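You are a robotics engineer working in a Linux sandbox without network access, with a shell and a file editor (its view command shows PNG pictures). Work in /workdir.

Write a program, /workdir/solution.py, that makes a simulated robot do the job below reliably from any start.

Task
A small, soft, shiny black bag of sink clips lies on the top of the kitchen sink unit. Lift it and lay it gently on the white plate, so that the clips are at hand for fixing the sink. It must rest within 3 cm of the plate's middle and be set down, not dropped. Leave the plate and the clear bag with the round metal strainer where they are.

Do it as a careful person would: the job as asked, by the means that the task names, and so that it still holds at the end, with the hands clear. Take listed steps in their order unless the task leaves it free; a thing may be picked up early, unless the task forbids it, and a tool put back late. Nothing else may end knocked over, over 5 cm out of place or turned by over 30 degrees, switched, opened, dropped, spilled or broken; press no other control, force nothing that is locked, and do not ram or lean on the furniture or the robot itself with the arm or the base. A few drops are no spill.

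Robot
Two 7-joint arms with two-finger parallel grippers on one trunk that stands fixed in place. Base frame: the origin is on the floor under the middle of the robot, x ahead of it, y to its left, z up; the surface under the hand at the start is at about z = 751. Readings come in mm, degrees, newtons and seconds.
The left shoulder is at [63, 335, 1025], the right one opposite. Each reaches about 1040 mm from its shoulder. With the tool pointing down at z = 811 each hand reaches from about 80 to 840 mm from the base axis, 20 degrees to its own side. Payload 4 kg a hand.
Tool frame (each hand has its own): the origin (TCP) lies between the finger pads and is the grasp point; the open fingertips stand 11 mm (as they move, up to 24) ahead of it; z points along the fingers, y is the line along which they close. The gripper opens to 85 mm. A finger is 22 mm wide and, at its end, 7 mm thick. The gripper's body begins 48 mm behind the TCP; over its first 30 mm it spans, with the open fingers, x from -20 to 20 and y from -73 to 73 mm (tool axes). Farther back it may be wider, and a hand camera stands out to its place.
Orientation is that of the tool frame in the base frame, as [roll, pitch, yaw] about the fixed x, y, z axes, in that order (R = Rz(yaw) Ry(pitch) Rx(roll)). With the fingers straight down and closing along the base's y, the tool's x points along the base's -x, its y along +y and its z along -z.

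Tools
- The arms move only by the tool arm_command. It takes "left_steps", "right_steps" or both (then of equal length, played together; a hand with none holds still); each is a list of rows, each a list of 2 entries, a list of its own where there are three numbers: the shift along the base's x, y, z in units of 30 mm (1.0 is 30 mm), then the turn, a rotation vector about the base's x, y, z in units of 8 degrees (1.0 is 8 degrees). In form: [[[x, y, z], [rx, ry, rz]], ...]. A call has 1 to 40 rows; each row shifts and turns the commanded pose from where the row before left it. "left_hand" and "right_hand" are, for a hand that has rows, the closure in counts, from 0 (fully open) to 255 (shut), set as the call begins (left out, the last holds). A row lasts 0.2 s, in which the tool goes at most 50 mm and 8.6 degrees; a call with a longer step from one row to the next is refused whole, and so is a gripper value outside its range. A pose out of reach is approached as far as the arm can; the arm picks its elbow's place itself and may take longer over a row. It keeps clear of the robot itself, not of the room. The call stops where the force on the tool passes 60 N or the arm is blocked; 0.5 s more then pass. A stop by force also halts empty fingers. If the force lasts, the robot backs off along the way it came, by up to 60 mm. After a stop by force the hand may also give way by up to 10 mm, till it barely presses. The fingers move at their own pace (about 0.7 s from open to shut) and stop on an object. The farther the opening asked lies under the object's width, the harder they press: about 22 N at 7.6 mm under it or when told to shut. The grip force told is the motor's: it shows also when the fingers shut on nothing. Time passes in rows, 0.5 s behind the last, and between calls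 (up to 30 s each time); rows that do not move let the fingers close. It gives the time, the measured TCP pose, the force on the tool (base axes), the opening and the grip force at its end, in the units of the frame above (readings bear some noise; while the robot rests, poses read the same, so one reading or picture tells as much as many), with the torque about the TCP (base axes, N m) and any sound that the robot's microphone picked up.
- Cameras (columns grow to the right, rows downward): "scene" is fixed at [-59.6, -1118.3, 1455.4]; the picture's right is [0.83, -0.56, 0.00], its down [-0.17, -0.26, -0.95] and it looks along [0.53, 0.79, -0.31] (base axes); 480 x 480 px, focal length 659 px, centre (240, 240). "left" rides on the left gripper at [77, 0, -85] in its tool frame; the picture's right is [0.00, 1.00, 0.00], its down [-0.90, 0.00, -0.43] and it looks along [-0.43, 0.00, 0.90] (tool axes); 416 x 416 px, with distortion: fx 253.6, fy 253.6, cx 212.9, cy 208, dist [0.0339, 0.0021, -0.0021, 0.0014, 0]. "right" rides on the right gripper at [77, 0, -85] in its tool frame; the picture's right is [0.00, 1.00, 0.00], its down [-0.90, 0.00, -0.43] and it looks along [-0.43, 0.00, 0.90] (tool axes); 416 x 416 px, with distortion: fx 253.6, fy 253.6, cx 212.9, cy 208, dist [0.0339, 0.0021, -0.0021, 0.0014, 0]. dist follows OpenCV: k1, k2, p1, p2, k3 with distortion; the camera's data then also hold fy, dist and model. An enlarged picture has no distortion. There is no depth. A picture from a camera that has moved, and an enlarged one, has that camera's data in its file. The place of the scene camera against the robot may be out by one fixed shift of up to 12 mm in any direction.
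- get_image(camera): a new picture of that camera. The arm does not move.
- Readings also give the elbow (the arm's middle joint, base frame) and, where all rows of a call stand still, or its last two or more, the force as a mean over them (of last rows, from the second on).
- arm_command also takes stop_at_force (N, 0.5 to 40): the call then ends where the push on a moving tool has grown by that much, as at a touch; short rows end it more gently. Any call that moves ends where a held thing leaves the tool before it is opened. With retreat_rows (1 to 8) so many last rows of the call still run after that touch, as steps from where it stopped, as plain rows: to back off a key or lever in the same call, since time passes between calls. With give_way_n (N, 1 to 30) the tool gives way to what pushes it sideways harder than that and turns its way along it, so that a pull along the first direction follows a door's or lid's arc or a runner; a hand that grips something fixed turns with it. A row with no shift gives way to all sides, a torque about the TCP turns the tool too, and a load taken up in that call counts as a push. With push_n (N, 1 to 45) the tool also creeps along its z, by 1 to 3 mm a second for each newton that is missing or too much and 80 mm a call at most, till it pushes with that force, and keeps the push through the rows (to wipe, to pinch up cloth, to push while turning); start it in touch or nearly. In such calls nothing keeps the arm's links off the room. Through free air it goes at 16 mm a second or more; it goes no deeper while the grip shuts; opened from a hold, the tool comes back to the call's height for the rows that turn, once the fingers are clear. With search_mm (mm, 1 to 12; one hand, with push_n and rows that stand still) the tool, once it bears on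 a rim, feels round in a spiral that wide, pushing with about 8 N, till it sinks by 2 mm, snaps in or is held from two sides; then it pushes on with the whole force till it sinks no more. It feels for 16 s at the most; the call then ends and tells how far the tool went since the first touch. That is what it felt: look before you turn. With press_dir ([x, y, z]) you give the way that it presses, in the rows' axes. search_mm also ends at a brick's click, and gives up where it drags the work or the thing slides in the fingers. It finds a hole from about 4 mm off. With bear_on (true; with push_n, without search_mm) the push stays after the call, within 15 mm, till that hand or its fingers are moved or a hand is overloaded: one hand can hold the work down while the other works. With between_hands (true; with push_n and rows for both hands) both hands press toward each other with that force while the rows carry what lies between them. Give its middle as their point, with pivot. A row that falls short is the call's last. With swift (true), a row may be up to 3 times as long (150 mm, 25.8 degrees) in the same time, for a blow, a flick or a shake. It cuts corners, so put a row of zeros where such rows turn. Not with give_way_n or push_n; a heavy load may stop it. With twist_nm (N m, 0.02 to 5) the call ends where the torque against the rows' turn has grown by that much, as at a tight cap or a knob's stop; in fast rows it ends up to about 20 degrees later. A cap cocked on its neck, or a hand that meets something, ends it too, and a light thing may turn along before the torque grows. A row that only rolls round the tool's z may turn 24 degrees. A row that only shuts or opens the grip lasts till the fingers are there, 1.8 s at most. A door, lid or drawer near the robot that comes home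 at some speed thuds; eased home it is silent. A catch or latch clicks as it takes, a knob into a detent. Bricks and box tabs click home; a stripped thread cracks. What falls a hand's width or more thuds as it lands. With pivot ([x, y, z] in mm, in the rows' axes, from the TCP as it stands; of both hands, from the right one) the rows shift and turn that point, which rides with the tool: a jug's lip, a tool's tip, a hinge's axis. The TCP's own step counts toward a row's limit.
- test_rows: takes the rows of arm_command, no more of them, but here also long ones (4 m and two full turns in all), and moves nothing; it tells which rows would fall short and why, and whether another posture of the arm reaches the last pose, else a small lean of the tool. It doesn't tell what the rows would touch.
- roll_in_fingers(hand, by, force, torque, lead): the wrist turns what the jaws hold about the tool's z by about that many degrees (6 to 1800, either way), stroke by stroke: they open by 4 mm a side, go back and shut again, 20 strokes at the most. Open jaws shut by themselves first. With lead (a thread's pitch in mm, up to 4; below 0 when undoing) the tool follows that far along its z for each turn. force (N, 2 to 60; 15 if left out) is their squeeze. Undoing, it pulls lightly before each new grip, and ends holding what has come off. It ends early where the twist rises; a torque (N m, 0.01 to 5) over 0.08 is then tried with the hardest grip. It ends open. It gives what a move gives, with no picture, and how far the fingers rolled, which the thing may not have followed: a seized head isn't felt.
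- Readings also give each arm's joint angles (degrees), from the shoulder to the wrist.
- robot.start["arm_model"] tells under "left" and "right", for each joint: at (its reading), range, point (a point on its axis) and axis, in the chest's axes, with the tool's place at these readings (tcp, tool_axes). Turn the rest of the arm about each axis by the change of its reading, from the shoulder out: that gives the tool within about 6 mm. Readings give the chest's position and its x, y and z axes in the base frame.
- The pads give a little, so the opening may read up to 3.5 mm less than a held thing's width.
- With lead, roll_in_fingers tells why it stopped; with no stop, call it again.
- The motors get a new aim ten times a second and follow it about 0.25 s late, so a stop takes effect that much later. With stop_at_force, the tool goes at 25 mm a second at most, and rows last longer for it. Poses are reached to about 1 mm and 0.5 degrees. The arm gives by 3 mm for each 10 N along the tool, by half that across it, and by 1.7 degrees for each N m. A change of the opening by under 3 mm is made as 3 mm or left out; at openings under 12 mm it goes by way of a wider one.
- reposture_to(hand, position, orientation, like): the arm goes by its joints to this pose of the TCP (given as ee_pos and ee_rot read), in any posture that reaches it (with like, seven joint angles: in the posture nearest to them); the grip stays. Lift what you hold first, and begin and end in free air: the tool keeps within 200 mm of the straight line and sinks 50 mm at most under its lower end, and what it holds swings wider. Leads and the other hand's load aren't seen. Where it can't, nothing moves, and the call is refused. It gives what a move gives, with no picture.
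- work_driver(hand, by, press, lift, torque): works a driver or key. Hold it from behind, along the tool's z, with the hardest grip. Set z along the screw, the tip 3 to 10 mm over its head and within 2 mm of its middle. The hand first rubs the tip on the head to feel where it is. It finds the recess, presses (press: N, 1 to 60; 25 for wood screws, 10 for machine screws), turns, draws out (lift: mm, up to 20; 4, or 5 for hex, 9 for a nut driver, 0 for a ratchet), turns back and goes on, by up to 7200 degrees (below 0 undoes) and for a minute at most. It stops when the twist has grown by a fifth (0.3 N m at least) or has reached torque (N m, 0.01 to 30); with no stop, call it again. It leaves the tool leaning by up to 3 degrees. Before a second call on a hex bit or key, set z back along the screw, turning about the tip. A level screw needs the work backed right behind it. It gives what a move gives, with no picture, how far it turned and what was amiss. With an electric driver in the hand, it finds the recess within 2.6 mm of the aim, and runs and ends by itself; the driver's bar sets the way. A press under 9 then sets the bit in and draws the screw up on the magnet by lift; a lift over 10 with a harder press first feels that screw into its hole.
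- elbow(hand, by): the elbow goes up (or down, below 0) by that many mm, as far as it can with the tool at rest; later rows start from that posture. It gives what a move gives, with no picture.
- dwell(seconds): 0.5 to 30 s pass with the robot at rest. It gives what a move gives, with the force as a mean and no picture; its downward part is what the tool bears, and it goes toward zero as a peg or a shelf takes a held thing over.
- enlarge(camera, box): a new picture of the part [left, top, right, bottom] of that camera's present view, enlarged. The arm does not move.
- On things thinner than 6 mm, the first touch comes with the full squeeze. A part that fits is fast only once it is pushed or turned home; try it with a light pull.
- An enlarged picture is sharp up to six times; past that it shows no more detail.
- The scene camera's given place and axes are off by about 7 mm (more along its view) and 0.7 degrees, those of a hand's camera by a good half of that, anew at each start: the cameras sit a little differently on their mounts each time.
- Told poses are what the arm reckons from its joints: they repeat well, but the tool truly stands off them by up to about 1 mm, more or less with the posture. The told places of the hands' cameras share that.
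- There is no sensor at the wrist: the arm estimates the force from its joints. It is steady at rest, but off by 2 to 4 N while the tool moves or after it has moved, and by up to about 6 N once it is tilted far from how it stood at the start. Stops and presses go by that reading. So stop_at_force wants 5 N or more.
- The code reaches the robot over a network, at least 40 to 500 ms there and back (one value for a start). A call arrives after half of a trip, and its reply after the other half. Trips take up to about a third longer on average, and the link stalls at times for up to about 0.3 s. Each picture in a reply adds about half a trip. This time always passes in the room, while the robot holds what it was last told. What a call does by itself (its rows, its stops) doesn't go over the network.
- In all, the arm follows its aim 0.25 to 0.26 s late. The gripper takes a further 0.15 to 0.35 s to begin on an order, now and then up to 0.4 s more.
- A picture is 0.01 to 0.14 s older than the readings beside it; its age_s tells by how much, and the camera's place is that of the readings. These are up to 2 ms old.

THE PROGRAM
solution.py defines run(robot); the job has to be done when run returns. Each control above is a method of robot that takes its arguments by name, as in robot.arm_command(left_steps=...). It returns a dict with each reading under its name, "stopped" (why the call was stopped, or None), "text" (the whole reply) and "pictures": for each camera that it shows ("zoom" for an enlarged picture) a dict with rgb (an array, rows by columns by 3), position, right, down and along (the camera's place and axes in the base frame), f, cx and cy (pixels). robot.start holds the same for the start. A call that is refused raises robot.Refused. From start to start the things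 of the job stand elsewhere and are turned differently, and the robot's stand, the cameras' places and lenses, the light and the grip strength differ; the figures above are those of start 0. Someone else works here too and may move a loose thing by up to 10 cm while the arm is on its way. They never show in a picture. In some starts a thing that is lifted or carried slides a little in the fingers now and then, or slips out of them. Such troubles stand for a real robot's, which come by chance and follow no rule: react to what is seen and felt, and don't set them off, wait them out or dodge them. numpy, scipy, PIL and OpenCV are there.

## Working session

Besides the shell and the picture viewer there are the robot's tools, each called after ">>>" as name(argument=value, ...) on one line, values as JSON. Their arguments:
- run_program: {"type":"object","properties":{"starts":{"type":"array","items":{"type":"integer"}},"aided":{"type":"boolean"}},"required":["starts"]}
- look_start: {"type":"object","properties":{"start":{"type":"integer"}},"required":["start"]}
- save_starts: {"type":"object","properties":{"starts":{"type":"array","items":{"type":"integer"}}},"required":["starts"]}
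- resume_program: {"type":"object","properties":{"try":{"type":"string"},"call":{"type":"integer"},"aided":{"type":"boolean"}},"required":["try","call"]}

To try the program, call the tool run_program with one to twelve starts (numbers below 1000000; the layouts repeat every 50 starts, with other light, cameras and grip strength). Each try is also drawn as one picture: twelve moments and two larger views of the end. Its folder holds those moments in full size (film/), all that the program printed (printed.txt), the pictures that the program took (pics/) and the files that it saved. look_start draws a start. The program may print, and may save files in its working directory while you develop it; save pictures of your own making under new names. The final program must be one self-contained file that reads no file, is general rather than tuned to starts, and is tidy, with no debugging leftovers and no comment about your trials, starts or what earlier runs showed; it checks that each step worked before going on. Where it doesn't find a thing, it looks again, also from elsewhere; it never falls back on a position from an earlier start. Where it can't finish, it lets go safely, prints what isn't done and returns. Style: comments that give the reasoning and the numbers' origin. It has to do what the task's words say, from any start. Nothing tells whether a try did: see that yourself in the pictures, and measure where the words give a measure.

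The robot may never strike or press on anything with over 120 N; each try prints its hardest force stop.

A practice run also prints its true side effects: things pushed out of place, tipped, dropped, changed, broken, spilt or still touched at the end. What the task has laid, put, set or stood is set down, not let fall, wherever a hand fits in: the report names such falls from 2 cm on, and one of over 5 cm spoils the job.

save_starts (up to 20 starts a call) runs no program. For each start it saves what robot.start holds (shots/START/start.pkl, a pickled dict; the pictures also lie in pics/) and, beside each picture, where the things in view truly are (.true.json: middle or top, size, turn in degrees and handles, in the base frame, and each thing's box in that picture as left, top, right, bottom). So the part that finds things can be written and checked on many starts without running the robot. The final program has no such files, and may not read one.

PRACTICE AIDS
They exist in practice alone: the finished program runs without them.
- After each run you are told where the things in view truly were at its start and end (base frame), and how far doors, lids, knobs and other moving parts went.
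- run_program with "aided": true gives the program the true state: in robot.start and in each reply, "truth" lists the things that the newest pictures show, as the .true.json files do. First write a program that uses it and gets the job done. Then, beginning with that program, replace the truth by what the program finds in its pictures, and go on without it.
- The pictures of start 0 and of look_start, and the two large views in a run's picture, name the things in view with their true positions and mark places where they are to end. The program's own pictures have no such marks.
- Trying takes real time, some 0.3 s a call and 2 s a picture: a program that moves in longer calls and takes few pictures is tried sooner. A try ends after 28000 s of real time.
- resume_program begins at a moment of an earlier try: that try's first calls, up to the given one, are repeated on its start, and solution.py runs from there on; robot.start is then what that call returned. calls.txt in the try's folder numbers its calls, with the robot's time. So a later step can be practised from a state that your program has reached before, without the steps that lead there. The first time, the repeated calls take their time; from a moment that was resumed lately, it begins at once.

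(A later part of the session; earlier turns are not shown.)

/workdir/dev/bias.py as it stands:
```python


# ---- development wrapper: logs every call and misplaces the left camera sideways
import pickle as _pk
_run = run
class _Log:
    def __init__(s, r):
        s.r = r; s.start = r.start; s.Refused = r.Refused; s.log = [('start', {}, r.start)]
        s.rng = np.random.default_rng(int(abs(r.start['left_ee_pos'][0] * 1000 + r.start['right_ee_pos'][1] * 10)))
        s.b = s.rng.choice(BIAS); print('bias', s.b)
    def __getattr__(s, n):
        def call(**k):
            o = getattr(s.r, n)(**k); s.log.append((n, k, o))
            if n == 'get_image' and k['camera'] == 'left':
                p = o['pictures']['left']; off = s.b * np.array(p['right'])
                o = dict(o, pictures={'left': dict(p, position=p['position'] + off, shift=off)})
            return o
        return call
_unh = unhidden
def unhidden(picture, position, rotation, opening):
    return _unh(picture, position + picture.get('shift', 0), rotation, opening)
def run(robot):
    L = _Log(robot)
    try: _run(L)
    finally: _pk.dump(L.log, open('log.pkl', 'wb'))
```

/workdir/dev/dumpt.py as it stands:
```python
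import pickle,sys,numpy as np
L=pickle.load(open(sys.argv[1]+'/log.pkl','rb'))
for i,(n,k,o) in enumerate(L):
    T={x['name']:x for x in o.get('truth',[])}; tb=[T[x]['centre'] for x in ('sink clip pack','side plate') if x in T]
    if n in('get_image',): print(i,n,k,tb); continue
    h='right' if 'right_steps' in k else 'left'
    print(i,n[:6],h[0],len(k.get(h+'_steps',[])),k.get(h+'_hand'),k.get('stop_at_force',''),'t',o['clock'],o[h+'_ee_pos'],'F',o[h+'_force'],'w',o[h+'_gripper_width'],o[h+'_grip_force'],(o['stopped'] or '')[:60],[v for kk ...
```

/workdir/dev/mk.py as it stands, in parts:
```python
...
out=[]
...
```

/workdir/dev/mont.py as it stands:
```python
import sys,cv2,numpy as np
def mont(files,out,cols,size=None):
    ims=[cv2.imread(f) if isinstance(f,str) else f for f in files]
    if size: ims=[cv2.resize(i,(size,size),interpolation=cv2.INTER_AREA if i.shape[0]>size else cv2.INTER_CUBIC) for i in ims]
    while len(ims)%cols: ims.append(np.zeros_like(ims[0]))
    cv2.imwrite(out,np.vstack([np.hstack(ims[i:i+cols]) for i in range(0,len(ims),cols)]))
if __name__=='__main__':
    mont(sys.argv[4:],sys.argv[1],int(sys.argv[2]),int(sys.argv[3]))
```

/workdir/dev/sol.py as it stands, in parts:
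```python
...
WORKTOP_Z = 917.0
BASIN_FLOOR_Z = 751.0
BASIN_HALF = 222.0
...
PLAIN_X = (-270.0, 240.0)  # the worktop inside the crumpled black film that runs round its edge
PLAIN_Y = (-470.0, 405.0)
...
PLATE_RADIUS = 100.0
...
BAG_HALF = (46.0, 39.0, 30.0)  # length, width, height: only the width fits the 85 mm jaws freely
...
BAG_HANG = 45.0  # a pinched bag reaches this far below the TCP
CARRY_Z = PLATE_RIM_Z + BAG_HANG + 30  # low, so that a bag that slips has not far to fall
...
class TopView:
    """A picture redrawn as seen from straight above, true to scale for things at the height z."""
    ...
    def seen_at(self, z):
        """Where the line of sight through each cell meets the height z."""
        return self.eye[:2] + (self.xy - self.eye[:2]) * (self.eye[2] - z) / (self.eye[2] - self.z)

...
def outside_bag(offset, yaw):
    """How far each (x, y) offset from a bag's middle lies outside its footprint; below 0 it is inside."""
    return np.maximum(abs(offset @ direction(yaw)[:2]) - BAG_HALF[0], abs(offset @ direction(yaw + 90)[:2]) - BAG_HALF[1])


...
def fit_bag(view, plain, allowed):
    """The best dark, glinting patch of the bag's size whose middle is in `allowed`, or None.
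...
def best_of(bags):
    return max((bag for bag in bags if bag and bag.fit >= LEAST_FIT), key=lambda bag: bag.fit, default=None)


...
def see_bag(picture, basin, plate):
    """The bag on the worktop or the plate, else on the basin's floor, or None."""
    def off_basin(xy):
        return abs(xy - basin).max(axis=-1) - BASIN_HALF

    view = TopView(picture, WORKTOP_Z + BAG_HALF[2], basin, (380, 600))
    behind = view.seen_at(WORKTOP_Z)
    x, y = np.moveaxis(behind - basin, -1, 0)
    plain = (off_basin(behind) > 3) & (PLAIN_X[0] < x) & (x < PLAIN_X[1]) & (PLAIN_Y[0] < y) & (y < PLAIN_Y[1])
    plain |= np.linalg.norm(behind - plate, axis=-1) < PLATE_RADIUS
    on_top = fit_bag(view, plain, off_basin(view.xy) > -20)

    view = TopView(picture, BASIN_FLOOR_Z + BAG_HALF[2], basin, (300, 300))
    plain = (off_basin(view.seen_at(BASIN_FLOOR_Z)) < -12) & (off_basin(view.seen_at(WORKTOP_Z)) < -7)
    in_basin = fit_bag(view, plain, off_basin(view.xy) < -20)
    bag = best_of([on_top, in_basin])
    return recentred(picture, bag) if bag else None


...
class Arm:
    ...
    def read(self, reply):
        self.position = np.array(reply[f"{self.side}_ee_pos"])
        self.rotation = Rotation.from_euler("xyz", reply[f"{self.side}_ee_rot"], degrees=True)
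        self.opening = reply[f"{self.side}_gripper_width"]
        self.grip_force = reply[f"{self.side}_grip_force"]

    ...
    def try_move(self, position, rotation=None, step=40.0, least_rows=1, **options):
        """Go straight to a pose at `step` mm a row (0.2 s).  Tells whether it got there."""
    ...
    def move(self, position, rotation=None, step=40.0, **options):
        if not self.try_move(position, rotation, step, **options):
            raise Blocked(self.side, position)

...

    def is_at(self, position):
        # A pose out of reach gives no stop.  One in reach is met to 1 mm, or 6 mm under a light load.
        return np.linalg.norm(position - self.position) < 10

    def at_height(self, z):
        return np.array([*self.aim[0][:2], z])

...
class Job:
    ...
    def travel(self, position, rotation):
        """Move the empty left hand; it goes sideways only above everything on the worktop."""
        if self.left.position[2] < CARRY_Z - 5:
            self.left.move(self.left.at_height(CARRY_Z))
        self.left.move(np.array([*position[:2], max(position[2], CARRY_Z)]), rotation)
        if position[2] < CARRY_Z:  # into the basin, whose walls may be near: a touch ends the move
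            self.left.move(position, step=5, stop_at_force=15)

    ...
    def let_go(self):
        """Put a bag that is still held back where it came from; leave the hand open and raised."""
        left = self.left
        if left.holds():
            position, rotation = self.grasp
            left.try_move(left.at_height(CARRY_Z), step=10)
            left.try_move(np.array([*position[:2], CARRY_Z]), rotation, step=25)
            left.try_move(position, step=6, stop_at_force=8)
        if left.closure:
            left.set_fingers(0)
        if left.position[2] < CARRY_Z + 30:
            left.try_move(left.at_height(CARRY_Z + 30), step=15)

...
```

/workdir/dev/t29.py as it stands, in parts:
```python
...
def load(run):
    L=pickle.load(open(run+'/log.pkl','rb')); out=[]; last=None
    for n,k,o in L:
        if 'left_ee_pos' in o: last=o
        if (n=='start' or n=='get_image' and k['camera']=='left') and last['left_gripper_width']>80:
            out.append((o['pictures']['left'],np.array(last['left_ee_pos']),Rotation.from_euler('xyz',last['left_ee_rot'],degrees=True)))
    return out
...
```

```bash
cd /workdir && python - <<'E'
s=open('dev/sol.py').read()
s=s.replace('''        self.opening = reply[f"{self.side}_gripper_width"]
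''','''        self.elbow_z = reply[f"{self.side}_elbow"][2]
        self.opening = reply[f"{self.side}_gripper_width"]
''')
s=s.replace('''    def is_at(self, position):''','''    def tuck_elbow(self):
        """An elbow near its top, at z = 1446, may swing over towards the side wall as the arm reaches out."""
        if self.elbow_z > 1410:
            self.read(self.robot.elbow(hand=self.side, by=1390 - self.elbow_z))  # 200 mm inward of the shoulder

    def is_at(self, position):''')
s=s.replace('''            self.left.move(self.left.at_height(CARRY_Z))
        self.left.move(np.array([*position[:2], max''','''            self.left.move(self.left.at_height(CARRY_Z))
        self.left.tuck_elbow()
        self.left.move(np.array([*position[:2], max''')
open('dev/sol.py','w').write(s)
E
cat dev/t19.py; cat dev/t20.py; cat dev/mk.py; cat dev/seq.py
```

```text
from ev import *
import sol
E=[e for e in pickle.load(open('dev/E.pkl','rb')) if e['c']=='left' and e['w']>70]
seen=set(); G=[]
for e in E:
    k=(e['d'],tuple(e['tcp']))
    if k in seen: continue
    seen.add(k); G.append(e)
    p=e['p']; a=np.radians(np.arange(0,360,30)); pts=e['bag']+np.r_[np.c_[35*np.cos(a),35*np.sin(a),0*a],np.c_[15*np.cos(a),15*np.sin(a),0*a]]
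    px,ok=project(p,pts); q=px.round().astype(int); ins=ok&(q>=0).all(1)&(q<416).all(1); q=q.clip(0,415)
    vis=ins&(p['unhidden'][q[:,1],q[:,0]]>0)
    if e['bag'][2]<850:
        eye=p['position']
        if eye[2]>917:
            at=eye[:2]+(pts[:,:2]-eye[:2])*(eye[2]-917)/(eye[2]-pts[0,2]); vis&=abs(at-e['B']).max(1)<222
    e['vis']=vis.mean()
pickle.dump(G,open('dev/G.pkl','wb')); print(len(G))
from ev import *
import sol,collections
from multiprocessing import Pool
G=pickle.load(open('dev/G.pkl','rb'))
def one(i): e=G[i]; return sol.see_bag(e['p'],e['B'],e['pl'])
def evaluate(one,draw=True):
    with Pool() as P: R=P.map(one,range(len(G)))
    C=collections.Counter(); ims=[]; err=collections.defaultdict(list)
    for e,r in zip(G,R):
        where='basin' if e['bag'][2]<850 else 'top'; near=np.linalg.norm(e['tcp']-e['bag'])<125
        v='full' if e['vis']>.85 else 'part' if e['vis']>.3 else 'no'
        res='miss' if r is None else 'hit' if np.linalg.norm(r.position-e['bag'])<45 else 'FALSE'
        C[where,v,res]+=1
        if res=='hit' and near: err[where].append(np.linalg.norm((r.position-e['bag'])[:2]))
        if res=='FALSE' or (res=='miss' and v=='full'):
            p=e['p']; im=(255*(p['rgb'][...,::-1]/255.)**.6).astype('uint8').copy()
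            cv2.circle(im,tuple(project(p,e['bag'][None])[0][0].round().astype(int).clip(-999,999).tolist()),5,(255,255,0),-1)
            if r: cv2.circle(im,tuple(project(p,r.position[None])[0][0].round().astype(int).tolist()),5,(0,0,255),-1)
            cv2.putText(im,'%s %d %s %s'%(e['d'][-3:],e['i'],res,'%.2f'%r.fit if r else ''),(5,25),0,.8,(0,255,255),2); ims.append(im)
    print(sorted(C.items())); print({k:np.percentile(v,[50,90,100]).round() for k,v in err.items()})
    if draw and ims: mont(ims[:35],'dev/m1.png',7,270)
if __name__=='__main__': evaluate(one)
from ev import *
# dataset of left-camera pictures with the truth, from aided runs
out=[]
for d in sorted(sum([glob.glob('runs/%s_*'%r) for r in sys.argv[1:]],[])):
    L=pickle.load(open(d+'/log.pkl','rb')); T0={x['name']:x for x in L[0][2]['truth']}
    b0,pl0=truth(d); B=b0[:2]-[674,297]+[561,-18]
    for i,c,p,S in views(d):
        if i==0: continue
        T={x['name']:x for x in L[i][2]['truth']}
        if 'shift' in p: p=dict(p,position=p['position']-p['shift']); 
        if 'sink clip pack' not in T or 'side plate' not in T: print('miss',d,i); continue
        out.append(dict(d=d[5:],i=i,c=c,p=p,B=B,bag=np.array(T['sink clip pack']['centre']),pl=np.array(T['side plate']['centre'][:2]),tcp=np.array(S[c+'_ee_pos']),w=S[c+'_gripper_width']))
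pickle.dump(out,open('dev/E.pkl','wb')); print(len(out))
from ev import *
ims=[]
for d in sys.argv[1:]:
    b,pl=truth(d); B=b[:2]-[674,297]+[561,-18]
    for i,c,p,S in views(d):
        if i<7: continue
        im=p['rgb'][...,::-1].copy(); t=''
        if S[c+'_gripper_width']>70:
            r=see_bag(p,B,pl)
            if r:
                t='yaw %d f%.2f'%(r.yaw,r.fit); u=np.r_[np.cos(np.radians(r.yaw)),np.sin(np.radians(r.yaw)),0]*46
                q=project(p,np.array([r.position-u,r.position+u,r.position]))[0].round().astype(int); cv2.line(im,tuple(q[0]),tuple(q[1]),(0,255,0),2); cv2.circle(im,tuple(q[2]),4,(0,0,255),-1)
        cv2.putText(im,'%s %d %s'%(d.split('start')[1],i,t),(5,25),0,.7,(0,255,255),2); ims.append(im)
mont(ims[:35],'dev/m1.png',7,260)
```

```bash
cd /workdir && cat dev/ev.py; python dev/mk.py 013 014 015 016 017 018 019 020 021 | tail -3; python dev/t19.py; time python dev/t20.py
```

```text
import sys,re,glob,pickle; sys.path.insert(0,'/workdir/dev')
import numpy as np,cv2
from mont import mont
from sol import *
def views(d):
    L=pickle.load(open(d+'/log.pkl','rb')); S=L[0][2]; out=[]
    for i,(n,k,o) in enumerate(L):
        if 'left_ee_pos' in o: S=o
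        for c,p in o.get('pictures',{}).items():
            if c=='scene': continue
            R=Rotation.from_euler('xyz',S[c+'_ee_rot'],degrees=True)
            out.append((i,c,dict(p,unhidden=unhidden(p,np.array(S[c+'_ee_pos']),R,S[c+'_gripper_width'])),S))
    return out
import json
def truth(d):
    i=int(d.split('start')[1])%50
    T=json.load(open(sorted(glob.glob(f'/workdir/shots/{i}/**/*scene*.true.json',recursive=True))[0]))
    T={x['name']:x for x in (T if isinstance(T,list) else T.get('things',T))}
    return np.array(T['sink clip pack']['centre']),np.array(T['side plate']['centre'][:2])
def shown(p): return (p['rgb']*(.5+.5*p['unhidden'][...,None])+(1-p['unhidden'][...,None])*np.array([0,50,0])).astype('uint8')[...,::-1].copy()
if __name__=='__main__':
    ims=[]
    for d in sorted(glob.glob(sys.argv[1])):
        b,pl=truth(d)
        for i,c,p,S in views(d):
            if i==0 or (c=='left' and S['left_ee_pos'][1]>200): continue
            v=TopView(p,PLATE_RIM_Z,pl+[5,-7],(250,250),2.)
            f=[fit_outline([v],outline(r,r,r,8)) for r in (96,99,102)]
            print(d[5:],i,c,S[c+'_gripper_width'],round(np.linalg.norm(S[c+'_ee_pos'][:2]-pl)),[((m-pl).round().astype(int).tolist(),round(float(s),2),round(float(h),2)) for m,s,h in f])
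            if c=='left': ims.append(shown(p))
    mont(ims[:18],'dev/m1.png',6,300)
911
612
[(('basin', 'full', 'FALSE'), 1), (('basin', 'full', 'hit'), 146), (('basin', 'full', 'miss'), 3), (('basin', 'no', 'FALSE'), 4), (('basin', 'no', 'hit'), 2), (('basin', 'no', 'miss'), 92), (('basin', 'part', 'hit'), 16), (('basin', 'part', 'miss'), 2), (('top', 'full', 'FALSE'), 6), (('top', 'full', 'hit'), 311), (('top', 'full', 'miss'), 2), (('top', 'no', 'miss'), 26), (('top', 'part', 'FALSE'), 1)]
{'top': array([ 4.,  9., 18.]), 'basin': array([ 5., 18., 33.])}
real	1m25.228s
user	2m43.652s
sys	0m4.348s
```

View /workdir/dev/m1.png

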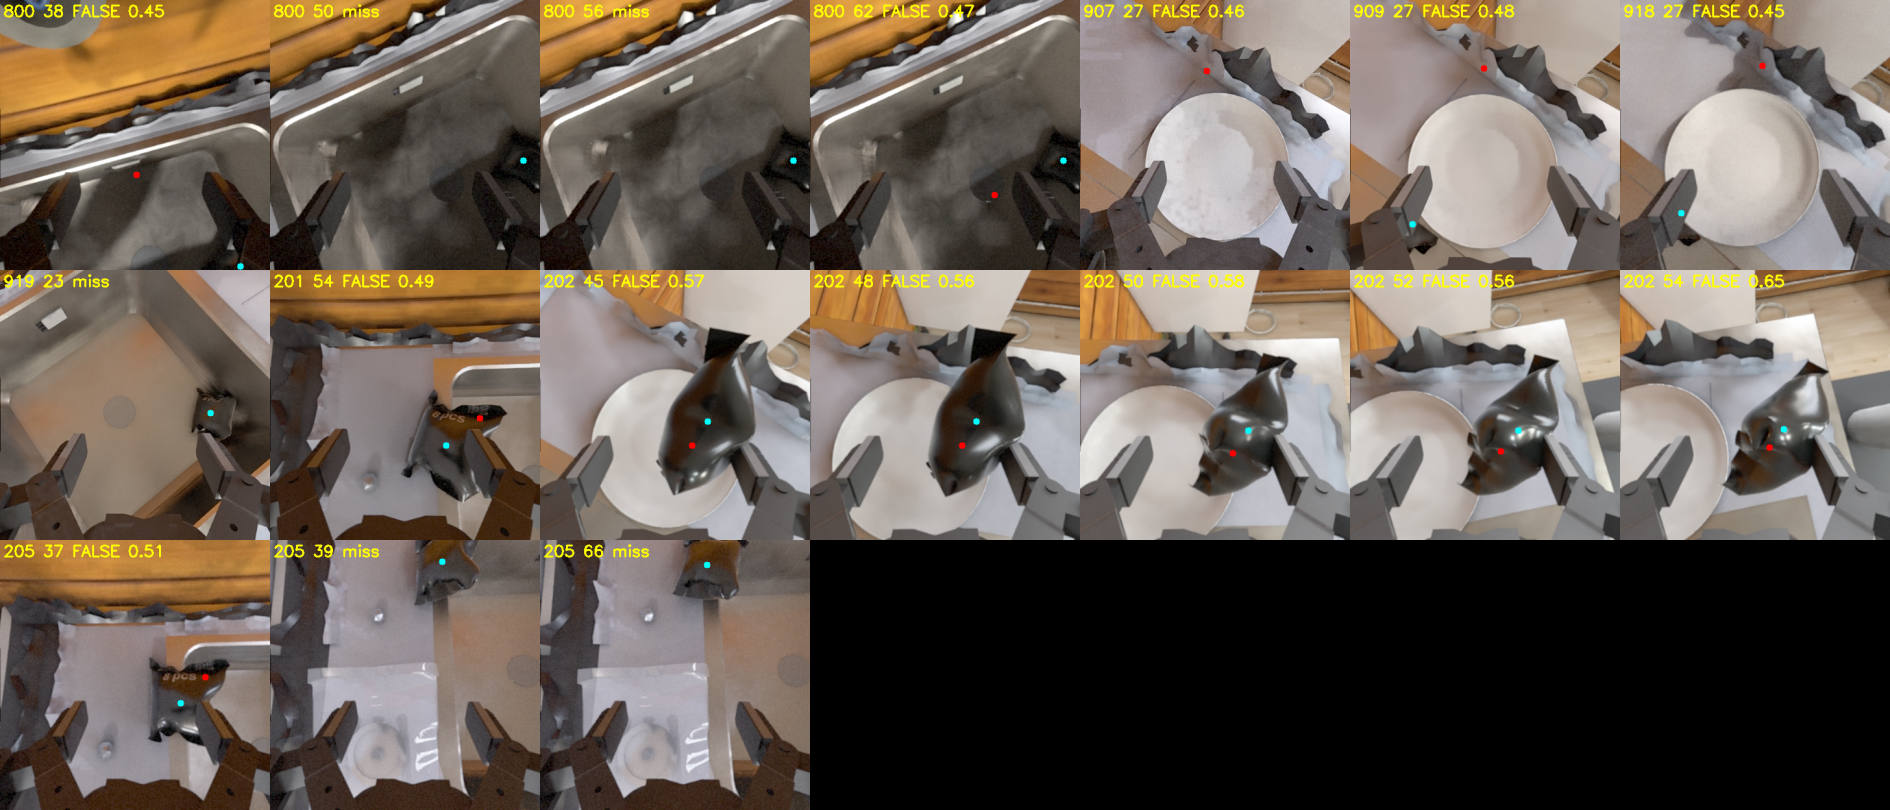

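```bash
cd /workdir && python dev/dumpt.py runs/021_start1202 | cut -c1-200 | sed -n '30,70p'; python dev/dumpt.py runs/021_start1204 | cut -c1-200 | sed -n '36,70p'
```

```text
29 arm_co l 8 175 7 t 54.8 [454.5, -355.3, 979.0] F [-0.1, -0.1, 4.8] w 29.7 14.4 stopped in row 5 (left hand): the force on the tool changed   [[460.0, -359.0, 967.0], [464.0, -355.0, 927.0]]
30 arm_co l 7 175 9 t 56.5 [455.0, -356.1, 978.2] F [0.7, -0.2, 6.1] w 30.0 14.3 stopped in row 6 (left hand): the force on the tool changed   [[461.0, -360.0, 966.0], [464.0, -355.0, 927.0]]
31 arm_co l 5 0  t 59.2 [454.4, -355.6, 969.8] F [0.7, 0.3, 0.4] w 85.1 0.0   [[450.0, -364.0, 959.0], [464.0, -355.0, 927.0]]
32 arm_co l 8 0  t 61.3 [455.1, -354.6, 1042.2] F [1.2, 0.4, -0.2] w 85.1 0.2   [[448.0, -365.0, 958.0], [464.0, -355.0, 927.0]]
33 get_image {'camera': 'left'} [[448.0, -365.0, 958.0], [464.0, -355.0, 927.0]]
34 get_image {'camera': 'left'} [[448.0, -365.0, 958.0], [464.0, -355.0, 927.0]]
35 arm_co l 11 0 15 t 65.0 [433.8, -364.0, 994.7] F [2.0, -0.3, 0.7] w 85.1 0.2   [[448.0, -365.0, 958.0], [464.0, -355.0, 927.0]]
36 arm_co l 11 0 10 t 67.7 [433.4, -363.9, 943.5] F [2.0, 1.4, 5.6] w 85.1 0.4   [[443.0, -368.0, 955.0], [464.0, -355.0, 927.0]]
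37 arm_co l 5 140  t 69.3 [434.1, -364.0, 953.6] F [1.2, 1.1, 5.6] w 41.6 18.4   [[439.0, -376.0, 962.0], [464.0, -355.0, 927.0]]
38 arm_co l 6 140  t 71.0 [433.7, -363.7, 1006.8] F [0.9, 0.5, -2.2] w 41.6 15.7   [[438.0, -376.0, 1014.0], [464.0, -355.0, 927.0]]
39 arm_co l 2 140  t 72.1 [432.6, -317.5, 1006.7] F [0.4, -0.3, -1.5] w 41.6 15.6   [[439.0, -329.0, 1013.0], [464.0, -355.0, 927.0]]
40 get_image {'camera': 'left'} [[439.0, -329.0, 1013.0], [464.0, -355.0, 927.0]]
41 arm_co l 2 140  t 73.4 [455.9, -356.8, 1006.7] F [0.5, 0.4, -0.5] w 41.6 15.4   [[462.0, -369.0, 1013.0], [464.0, -355.0, 927.0]]
42 arm_co l 15 140 5 t 77.0 [455.5, -356.8, 958.1] F [0.4, 0.8, 1.4] w 41.2 13.7 stopped in row 15 (left hand): the force on the tool changed  [[461.0, -369.0, 965.0], [464.0, -355.0, 927.0]]
43 arm_co l 5 0  t 79.4 [455.1, -357.2, 952.8] F [0.9, 0.7, 0.8] w 85.1 0.2   [[453.0, -382.0, 961.0], [464.0, -355.0, 927.0]]
44 arm_co l 10 0  t 82.0 [455.7, -357.4, 1045.6] F [1.1, 0.3, -1.8] w 84.8 0.1   [[447.0, -389.0, 1022.0], [464.0, -355.0, 927.0]]
45 get_image {'camera': 'left'} [[446.0, -389.0, 1021.0], [464.0, -355.0, 927.0]]
46 get_image {'camera': 'left'} [[446.0, -389.0, 1020.0], [464.0, -355.0, 927.0]]
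47 arm_co l 3 0  t 84.0 [425.2, -372.8, 1040.8] F [-0.3, 0.2, -1.3] w 84.8 0.1   [[406.0, -399.0, 1016.0], [464.0, -355.0, 927.0]]
48 get_image {'camera': 'left'} [[407.0, -399.0, 1016.0], [464.0, -355.0, 927.0]]
49 arm_co l 2 0  t 85.4 [393.5, -376.4, 1040.7] F [0.6, 0.3, -0.5] w 84.8 0.0   [[366.0, -389.0, 1002.0], [464.0, -355.0, 927.0]]
50 get_image {'camera': 'left'} [[367.0, -392.0, 1002.0], [464.0, -355.0, 927.0]]
51 arm_co l 2 0  t 86.8 [359.4, -366.6, 1039.8] F [1.0, -0.4, 0.6] w 84.8 0.0   [[330.0, -377.0, 1001.0], [464.0, -355.0, 927.0]]
52 get_image {'camera': 'left'} [[330.0, -377.0, 1001.0], [464.0, -355.0, 927.0]]
53 arm_co l 1 0  t 88.0 [330.4, -351.7, 1040.2] F [1.1, -1.2, 0.1] w 84.8 0.2   [[303.0, -364.0, 1002.0], [464.0, -355.0, 927.0]]
54 get_image {'camera': 'left'} [[305.0, -364.0, 1003.0], [464.0, -355.0, 927.0]]
55 arm_co l 11 0 15 t 91.2 [302.1, -343.1, 998.3] F [1.3, -0.7, 0.3] w 84.8 0.0   [[271.0, -352.0, 964.0], [464.0, -355.0, 927.0]]
56 arm_co l 11 0 10 t 94.7 [301.4, -343.3, 944.9] F [1.6, -0.9, 1.7] w 85.1 0.1   [[279.0, -368.0, 952.0], [464.0, -355.0, 927.0]]
57 arm_co l 5 140  t 96.9 [301.8, -343.1, 956.3] F [0.8, -0.5, 4.4] w 37.0 1.9   [[281.0, -381.0, 954.0], [464.0, -355.0, 927.0]]
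58 arm_co l 5 175  t 99.7 [301.8, -343.2, 957.2] F [0.7, 1.1, 4.5] w 26.4 2.2   [[283.0, -382.0, 956.0], [464.0, -355.0, 927.0]]
59 arm_co l 5 210  t 102.2 [301.5, -343.5, 958.5] F [1.1, 1.4, 6.1] w 15.2 1.3   [[292.0, -392.0, 956.0], [464.0, -355.0, 927.0]]
60 arm_co l 5 0  t 105.7 [301.6, -342.5, 957.6] F [1.0, -1.2, 1.1] w 85.1 0.1   [[281.0, -395.0, 949.0], [464.0, -355.0, 927.0]]
61 arm_co l 6 0  t 107.5 [303.1, -342.6, 1040.7] F [0.7, -1.7, 1.4] w 85.1 0.0   [[280.0, -396.0, 948.0], [464.0, -355.0, 927.0]]
62 get_image {'camera': 'left'} [[280.0, -396.0, 948.0], [464.0, -355.0, 927.0]]
63 arm_co l 3 0  t 109.2 [272.0, -392.1, 1041.8] F [0.4, -0.5, 0.1] w 85.1 0.1   [[280.0, -396.0, 948.0], [464.0, -355.0, 927.0]]
64 get_image {'camera': 'left'} [[280.0, -396.0, 948.0], [464.0, -355.0, 927.0]]
65 arm_co l 9 0 15 t 112.1 [269.4, -392.4, 998.1] F [0.5, -1.0, 2.5] w 85.1 0.2   [[281.0, -396.0, 949.0], [464.0, -355.0, 927.0]]
66 arm_co l 11 0 10 t 114.9 [269.8, -392.0, 943.5] F [1.4, -0.8, 2.6] w 85.1 0.0   [[277.0, -393.0, 947.0], [464.0, -355.0, 927.0]]
67 arm_co l 5 140  t 116.9 [269.7, -392.6, 957.0] F [0.3, -1.0, 5.5] w 41.6 15.4   [[272.0, -394.0, 953.0], [464.0, -355.0, 927.0]]
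68 arm_co l 6 140  t 118.7 [269.6, -392.1, 1011.1] F [0.3, -0.8, -1.6] w 40.9 12.3   [[272.0, -395.0, 1005.0], [464.0, -355.0, 927.0]]
69 arm_co l 8 140  t 121.1 [433.0, -321.7, 1010.5] F [0.2, 0.2, -0.5] w 40.9 11.9   [[436.0, -322.0, 1005.0], [464.0, -355.0, 927.0]]
35 get_image {'camera': 'left'} [[658.0, 271.0, 950.0], [464.0, -300.0, 927.0]]
36 arm_co l 10 0 15 t 70.2 [651.2, 255.7, 1000.3] F [-2.7, -1.0, 1.7] w 85.0 0.0   [[658.0, 271.0, 950.0], [464.0, -300.0, 927.0]]
37 arm_co l 11 0 10 t 73.2 [650.9, 256.1, 944.3] F [-0.8, -2.0, 2.2] w 85.0 0.0   [[655.0, 267.0, 949.0], [464.0, -300.0, 927.0]]
38 arm_co l 5 140  t 74.8 [651.5, 256.1, 958.7] F [-2.5, -0.2, 5.6] w 40.6 13.2   [[653.0, 260.0, 954.0], [464.0, -300.0, 927.0]]
39 arm_co l 6 140  t 76.6 [651.1, 255.9, 1012.1] F [-1.4, -0.9, -1.2] w 39.8 9.4   [[652.0, 259.0, 1004.0], [464.0, -300.0, 927.0]]
40 arm_co l 23 140  t 82.0 [441.2, -257.4, 1011.6] F [-3.6, -1.8, 0.2] w 39.8 9.8   [[443.0, -256.0, 1004.0], [464.0, -300.0, 927.0]]
41 get_image {'camera': 'left'} [[443.0, -255.0, 1004.0], [464.0, -300.0, 927.0]]
42 arm_co l 2 140  t 83.4 [448.6, -300.7, 1011.8] F [-0.5, -1.6, -0.7] w 39.8 9.1   [[451.0, -299.0, 1004.0], [464.0, -300.0, 927.0]]
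43 arm_co l 15 140 5 t 86.8 [448.1, -301.1, 970.1] F [-2.0, -2.0, 4.9] w 40.2 9.9 stopped in row 14 (left hand): the force on the tool changed  [[450.0, -300.0, 963.0], [464.0, -300.0, 927.0]]
44 arm_co l 5 0  t 89.6 [447.7, -301.3, 963.9] F [-2.0, -1.3, 1.1] w 85.0 0.0   [[444.0, -303.0, 954.0], [464.0, -300.0, 927.0]]
45 arm_co l 9 0  t 92.1 [448.3, -300.4, 1045.2] F [-0.8, -1.2, 0.7] w 85.0 0.1   [[442.0, -304.0, 953.0], [464.0, -300.0, 927.0]]
46 get_image {'camera': 'left'} [[442.0, -304.0, 953.0], [464.0, -300.0, 927.0]]
47 get_image {'camera': 'left'} [[442.0, -304.0, 953.0], [464.0, -300.0, 927.0]]
48 arm_co l 11 0 15 t 96.0 [428.3, -312.5, 997.4] F [-1.0, 0.0, 2.3] w 85.0 0.0   [[442.0, -305.0, 953.0], [464.0, -300.0, 927.0]]
49 arm_co l 11 0 10 t 98.9 [429.9, -313.0, 948.0] F [0.2, -1.3, 8.9] w 85.0 1.2   [[443.0, -302.0, 953.0], [464.0, -300.0, 927.0]]
50 arm_co l 5 140  t 100.5 [430.7, -312.2, 960.2] F [1.2, 0.5, 10.2] w 41.0 14.8   [[436.0, -310.0, 958.0], [464.0, -300.0, 927.0]]
51 arm_co l 6 140  t 102.8 [428.3, -313.1, 1010.6] F [-0.4, -1.9, 0.9] w 37.8 0.2 stopped in row 6 (left hand): the held thing left the tool;   [[436.0, -341.0, 958.0], [464.0, -300.0, 927.0]]
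52 arm_co l 5 175  t 104.8 [428.3, -313.1, 1010.4] F [-0.4, -1.9, 1.0] w 27.3 0.1   [[435.0, -340.0, 957.0], [464.0, -300.0, 927.0]]
53 arm_co l 5 210  t 106.8 [428.3, -313.1, 1010.4] F [-0.4, -1.9, 1.0] w 15.2 0.2   [[435.0, -340.0, 957.0], [464.0, -300.0, 927.0]]
54 arm_co l 5 0  t 109.3 [428.4, -313.0, 1010.5] F [-0.3, -1.8, 0.9] w 84.6 0.0   [[433.0, -341.0, 957.0], [464.0, -300.0, 927.0]]
55 arm_co l 3 0  t 110.5 [428.5, -313.3, 1042.3] F [-0.8, -2.6, 0.9] w 84.6 0.1   [[433.0, -341.0, 957.0], [464.0, -300.0, 927.0]]
```

```bash
cd /workdir && cat > dev/t32.py <<'E'
from ev import *
import sol
from multiprocessing import Pool
G=pickle.load(open('dev/G.pkl','rb'))
sol.LEAST_FIT=0.2
def both(picture,basin,plate):
    def off_basin(xy): return abs(xy - basin).max(axis=-1) - BASIN_HALF
    view = TopView(picture, WORKTOP_Z + BAG_HALF[2], basin, (380, 600))
    behind = view.seen_at(WORKTOP_Z)
    x, y = np.moveaxis(behind - basin, -1, 0)
    plain = (off_basin(behind) > 3) & (PLAIN_X[0] < x) & (x < PLAIN_X[1]) & (PLAIN_Y[0] < y) & (y < PLAIN_Y[1])
    plain |= np.linalg.norm(behind - plate, axis=-1) < PLATE_RADIUS
    on_top = fit_bag(view, plain, off_basin(view.xy) > -20)
    view = TopView(picture, BASIN_FLOOR_Z + BAG_HALF[2], basin, (300, 300))
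    plain = (off_basin(view.seen_at(BASIN_FLOOR_Z)) < -12) & (off_basin(view.seen_at(WORKTOP_Z)) < -7)
    return on_top, fit_bag(view, plain, off_basin(view.xy) < -20)
def one(i): e=G[i]; return both(e['p'],e['B'],e['pl'])
if __name__=='__main__':
    I=[i for i,e in enumerate(G) if e['vis']>.3 and (e['bag'][2]<850 or abs(e['bag'][:2]-e['B']).max()<285)]
    with Pool() as P: R=P.map(one,I)
    for i,(t,b) in zip(I,R):
        e=G[i]
        if t and b:
            eye=e['p']['position']; at=eye[:2]+(b.position[:2]-eye[:2])*(eye[2]-947)/(eye[2]-781); d=outside_bag(at-t.position[:2],t.yaw)
            if d<15: print(e['d'],e['i'],'basin' if e['bag'][2]<850 else 'TOP','off',round(abs(e['bag'][:2]-e['B']).max()-222),'top %.2f err %.0f  basin %.2f err %.0f  outside %.0f'%(t.fit,np.linalg.norm(t.position-e['bag']),b.fit,np.linalg.norm(b.position-e['bag']),d))
E
python dev/t32.py
```

```text
016_start814 21 basin off -81 top 0.23 err 197  basin 0.66 err 6  outside 14
019_start1003 22 TOP off 19 top 0.57 err 10  basin 0.38 err 174  outside -6
021_start1200 26 TOP off 44 top 0.76 err 6  basin 0.34 err 189  outside -11
021_start1200 35 TOP off 18 top 0.70 err 4  basin 0.57 err 186  outside -12
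021_start1200 54 TOP off 28 top 0.65 err 8  basin 0.45 err 177  outside -5
021_start1201 26 TOP off 46 top 0.76 err 8  basin 0.32 err 188  outside -12
021_start1201 35 TOP off 20 top 0.60 err 11  basin 0.58 err 187  outside -15
021_start1201 54 TOP off 20 top 0.48 err 15  basin 0.49 err 211  outside 1
021_start1201 56 TOP off 20 top 0.55 err 12  basin 0.53 err 188  outside -15
021_start1204 26 TOP off 41 top 0.79 err 3  basin 0.29 err 183  outside -10
021_start1204 35 TOP off 17 top 0.71 err 5  basin 0.52 err 182  outside -8
021_start1205 26 TOP off 40 top 0.64 err 8  basin 0.30 err 190  outside -14
021_start1205 35 TOP off 14 top 0.54 err 8  basin 0.36 err 193  outside -12
021_start1205 37 TOP off 14 top 0.51 err 7  basin 0.51 err 205  outside -3
021_start1205 68 TOP off 21 top 0.59 err 6  basin 0.39 err 185  outside -20
021_start1205 70 TOP off 21 top 0.54 err 4  basin 0.44 err 172  outside -19
```

```bash
cd /workdir && python - <<'E'
s=open('dev/sol.py').read()
old='''    in_basin = fit_bag(view, plain, off_basin(view.xy) < -20)
    bag = best_of([on_top, in_basin])
'''
new='''    allowed = off_basin(view.xy) < -20
    if on_top:  # a bag that overhangs the rim is not also on the floor behind it
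        allowed &= outside_bag(view.seen_at(on_top.position[2]) - on_top.position[:2], on_top.yaw) > 20
    bag = best_of([on_top, fit_bag(view, plain, allowed)])
'''
assert old in s; s=s.replace(old,new)
old='''            left.try_move(position, step=6, stop_at_force=8)
'''
new='''            # Down till it touches, which is also safe where the way back was cut short.
            left.try_move(left.at_height(BASIN_FLOOR_Z + BAG_HANG), step=6, stop_at_force=8)
'''
assert old in s; s=s.replace(old,new)
open('dev/sol.py','w').write(s)
E
python dev/t20.py; (cat dev/sol.py dev/bias.py; echo "BIAS=[-8,8]") > solution.py; python -c "import solution"
```

```text
[(('basin', 'full', 'FALSE'), 1), (('basin', 'full', 'hit'), 146), (('basin', 'full', 'miss'), 3), (('basin', 'no', 'FALSE'), 4), (('basin', 'no', 'hit'), 2), (('basin', 'no', 'miss'), 92), (('basin', 'part', 'hit'), 16), (('basin', 'part', 'miss'), 2), (('top', 'full', 'FALSE'), 5), (('top', 'full', 'hit'), 312), (('top', 'full', 'miss'), 2), (('top', 'no', 'miss'), 26), (('top', 'part', 'hit'), 1)]
{'top': array([ 4.,  9., 18.]), 'basin': array([ 5., 18., 33.])}
```

>>> run_program(starts=[608,908,1200,1201,1202,1204,1205,1410,1416,1418], aided=true)

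```text
start 608: the program ran to its end; ended at 51 s after 21 calls; force stops 0; side effects: none; picture: runs/023_start608/film.png
truly, at the start (base frame, mm): sink clip pack middle [624.0, 347.0, 947.0]; side plate middle [474.0, -317.0, 927.0], turned -153.0 degrees; strainer kit bag middle [370.0, 370.0, 935.0]; bagged sink strainer middle [370.0, 370.0, 928.0], turned -90.0 degrees
truly, at the end (base frame, mm): sink clip pack middle [473.0, -334.0, 951.0]; side plate middle [474.0, -317.0, 927.0], turned -153.0 degrees
bias 8
Done: the bag lies 12 mm from the plate's middle.

start 908: the program ran to its end; ended at 43 s after 21 calls; force stops 0; side effects: none; picture: runs/023_start908/film.png
truly, at the start (base frame, mm): sink clip pack middle [624.0, 347.0, 947.0]; side plate middle [474.0, -317.0, 927.0], turned -153.0 degrees; strainer kit bag middle [370.0, 370.0, 935.0]; bagged sink strainer middle [370.0, 370.0, 928.0], turned -90.0 degrees
truly, at the end (base frame, mm): sink clip pack middle [484.0, -312.0, 948.0]; side plate middle [474.0, -317.0, 927.0], turned -153.0 degrees
bias -8
Done: the bag lies 14 mm from the plate's middle.

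start 1200: the program ran to its end; ended at 136 s after 68 calls; force stops 0; side effects: none; picture: runs/023_start1200/film.png
truly, at the start (base frame, mm): sink clip pack middle [674.0, 297.0, 947.0]; side plate middle [594.0, -336.0, 927.0], turned -128.0 degrees; strainer kit bag middle [420.0, 320.0, 935.0]; bagged sink strainer middle [420.0, 320.0, 928.0], turned -90.0 degrees
truly, at the end (base frame, mm): sink clip pack middle [578.0, -337.0, 953.0]; side plate middle [596.0, -335.0, 927.0], turned -127.0 degrees
bias 8
The bag lies 21 mm from the plate's middle; taking it again.
Looking for the bag again: it is not in the fingers.
The bag lies 26 mm from the plate's middle; taking it again.
The bag lies 30 mm from the plate's middle; taking it again.
Done: the bag lies 18 mm from the plate's middle.

start 1201: the program ran to its end; ended at 126 s after 50 calls; force stops 0; side effects: none; picture: runs/023_start1201/film.png
truly, at the start (base frame, mm): sink clip pack middle [674.0, 347.0, 947.0]; side plate middle [409.0, -300.0, 927.0], turned 175.0 degrees; strainer kit bag middle [420.0, 370.0, 935.0]; bagged sink strainer middle [420.0, 370.0, 928.0], turned -90.0 degrees
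truly, at the end (base frame, mm): sink clip pack middle [405.0, -312.0, 953.0]; side plate middle [409.0, -300.0, 927.0], turned 175.0 degrees
bias 8
Looking for the bag again: it is not in the fingers.
The bag lies 23 mm from the plate's middle; taking it again.
Done: the bag lies 17 mm from the plate's middle.

start 1202: the program ran to its end; ended at 42 s after 21 calls; force stops 0; side effects: none; picture: runs/023_start1202/film.png
truly, at the start (base frame, mm): sink clip pack middle [624.0, 297.0, 947.0]; side plate middle [464.0, -355.0, 927.0], turned 165.0 degrees; strainer kit bag middle [370.0, 320.0, 935.0]; bagged sink strainer middle [370.0, 320.0, 928.0], turned -90.0 degrees
truly, at the end (base frame, mm): sink clip pack middle [456.0, -368.0, 951.0]; side plate middle [464.0, -355.0, 927.0], turned 165.0 degrees
bias 8
Done: the bag lies 12 mm from the plate's middle.

start 1204: the program ran to its end; ended at 145 s after 75 calls; force stops 0; side effects: clip pack is still touched; picture: runs/023_start1204/film.png
truly, at the start (base frame, mm): sink clip pack middle [674.0, 347.0, 947.0]; side plate middle [464.0, -300.0, 927.0], turned -176.0 degrees; strainer kit bag middle [420.0, 370.0, 935.0]; bagged sink strainer middle [420.0, 370.0, 928.0], turned -90.0 degrees
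truly, at the end (base frame, mm): sink clip pack middle [472.0, -284.0, 1058.0]; side plate middle [464.0, -298.0, 927.0], turned -173.0 degrees
bias 8
The bag lies 22 mm from the plate's middle; taking it again.
Looking for the bag again: it is not in the fingers.
The bag lies 38 mm from the plate's middle; taking it again.
The bag lies 114 mm from the plate's middle; taking it again.
The bag lies 102 mm from the plate's middle; taking it again.
Not done: the bag is not laid on the plate, because the bag is not in the plate's middle after 5 attempts.

start 1205: the program ran to its end; ended at 47 s after 21 calls; force stops 0; side effects: none; picture: runs/023_start1205/film.png
truly, at the start (base frame, mm): sink clip pack middle [674.0, 347.0, 947.0]; side plate middle [665.0, -315.0, 927.0], turned 65.0 degrees; strainer kit bag middle [420.0, 370.0, 935.0]; bagged sink strainer middle [420.0, 370.0, 928.0], turned -90.0 degrees
truly, at the end (base frame, mm): sink clip pack middle [654.0, -321.0, 949.0]; side plate middle [665.0, -315.0, 927.0], turned 65.0 degrees
bias 8
Done: the bag lies 12 mm from the plate's middle.

start 1410: the program ran to its end; ended at 48 s after 21 calls; force stops 0; side effects: none; picture: runs/023_start1410/film.png
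truly, at the start (base frame, mm): sink clip pack middle [624.0, 397.0, 947.0]; side plate middle [354.0, -221.0, 927.0], turned 8.0 degrees; strainer kit bag middle [370.0, 420.0, 935.0]; bagged sink strainer middle [370.0, 420.0, 928.0], turned -90.0 degrees
truly, at the end (base frame, mm): sink clip pack middle [367.0, -230.0, 948.0]; side plate middle [354.0, -221.0, 927.0], turned 8.0 degrees
bias -8
Done: the bag lies 10 mm from the plate's middle.

start 1416: the program ran to its end; ended at 45 s after 21 calls; force stops 0; side effects: none; picture: runs/023_start1416/film.png
truly, at the start (base frame, mm): sink clip pack middle [624.0, 397.0, 947.0]; side plate middle [630.0, -270.0, 927.0], turned 175.0 degrees; strainer kit bag middle [370.0, 420.0, 935.0]; bagged sink strainer middle [370.0, 420.0, 928.0], turned -90.0 degrees
truly, at the end (base frame, mm): sink clip pack middle [616.0, -279.0, 951.0]; side plate middle [630.0, -270.0, 927.0], turned 175.0 degrees
bias 8
Done: the bag lies 8 mm from the plate's middle.

start 1418: the program ran to its end; ended at 46 s after 21 calls; force stops 0; side effects: none; picture: runs/023_start1418/film.png
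truly, at the start (base frame, mm): sink clip pack middle [774.0, 347.0, 947.0]; side plate middle [561.0, -301.0, 927.0], turned 112.0 degrees; strainer kit bag middle [520.0, 370.0, 935.0]; bagged sink strainer middle [520.0, 370.0, 928.0], turned -90.0 degrees
truly, at the end (base frame, mm): sink clip pack middle [566.0, -296.0, 948.0]; side plate middle [561.0, -301.0, 927.0], turned 112.0 degrees
bias -8
Done: the bag lies 11 mm from the plate's middle.
```

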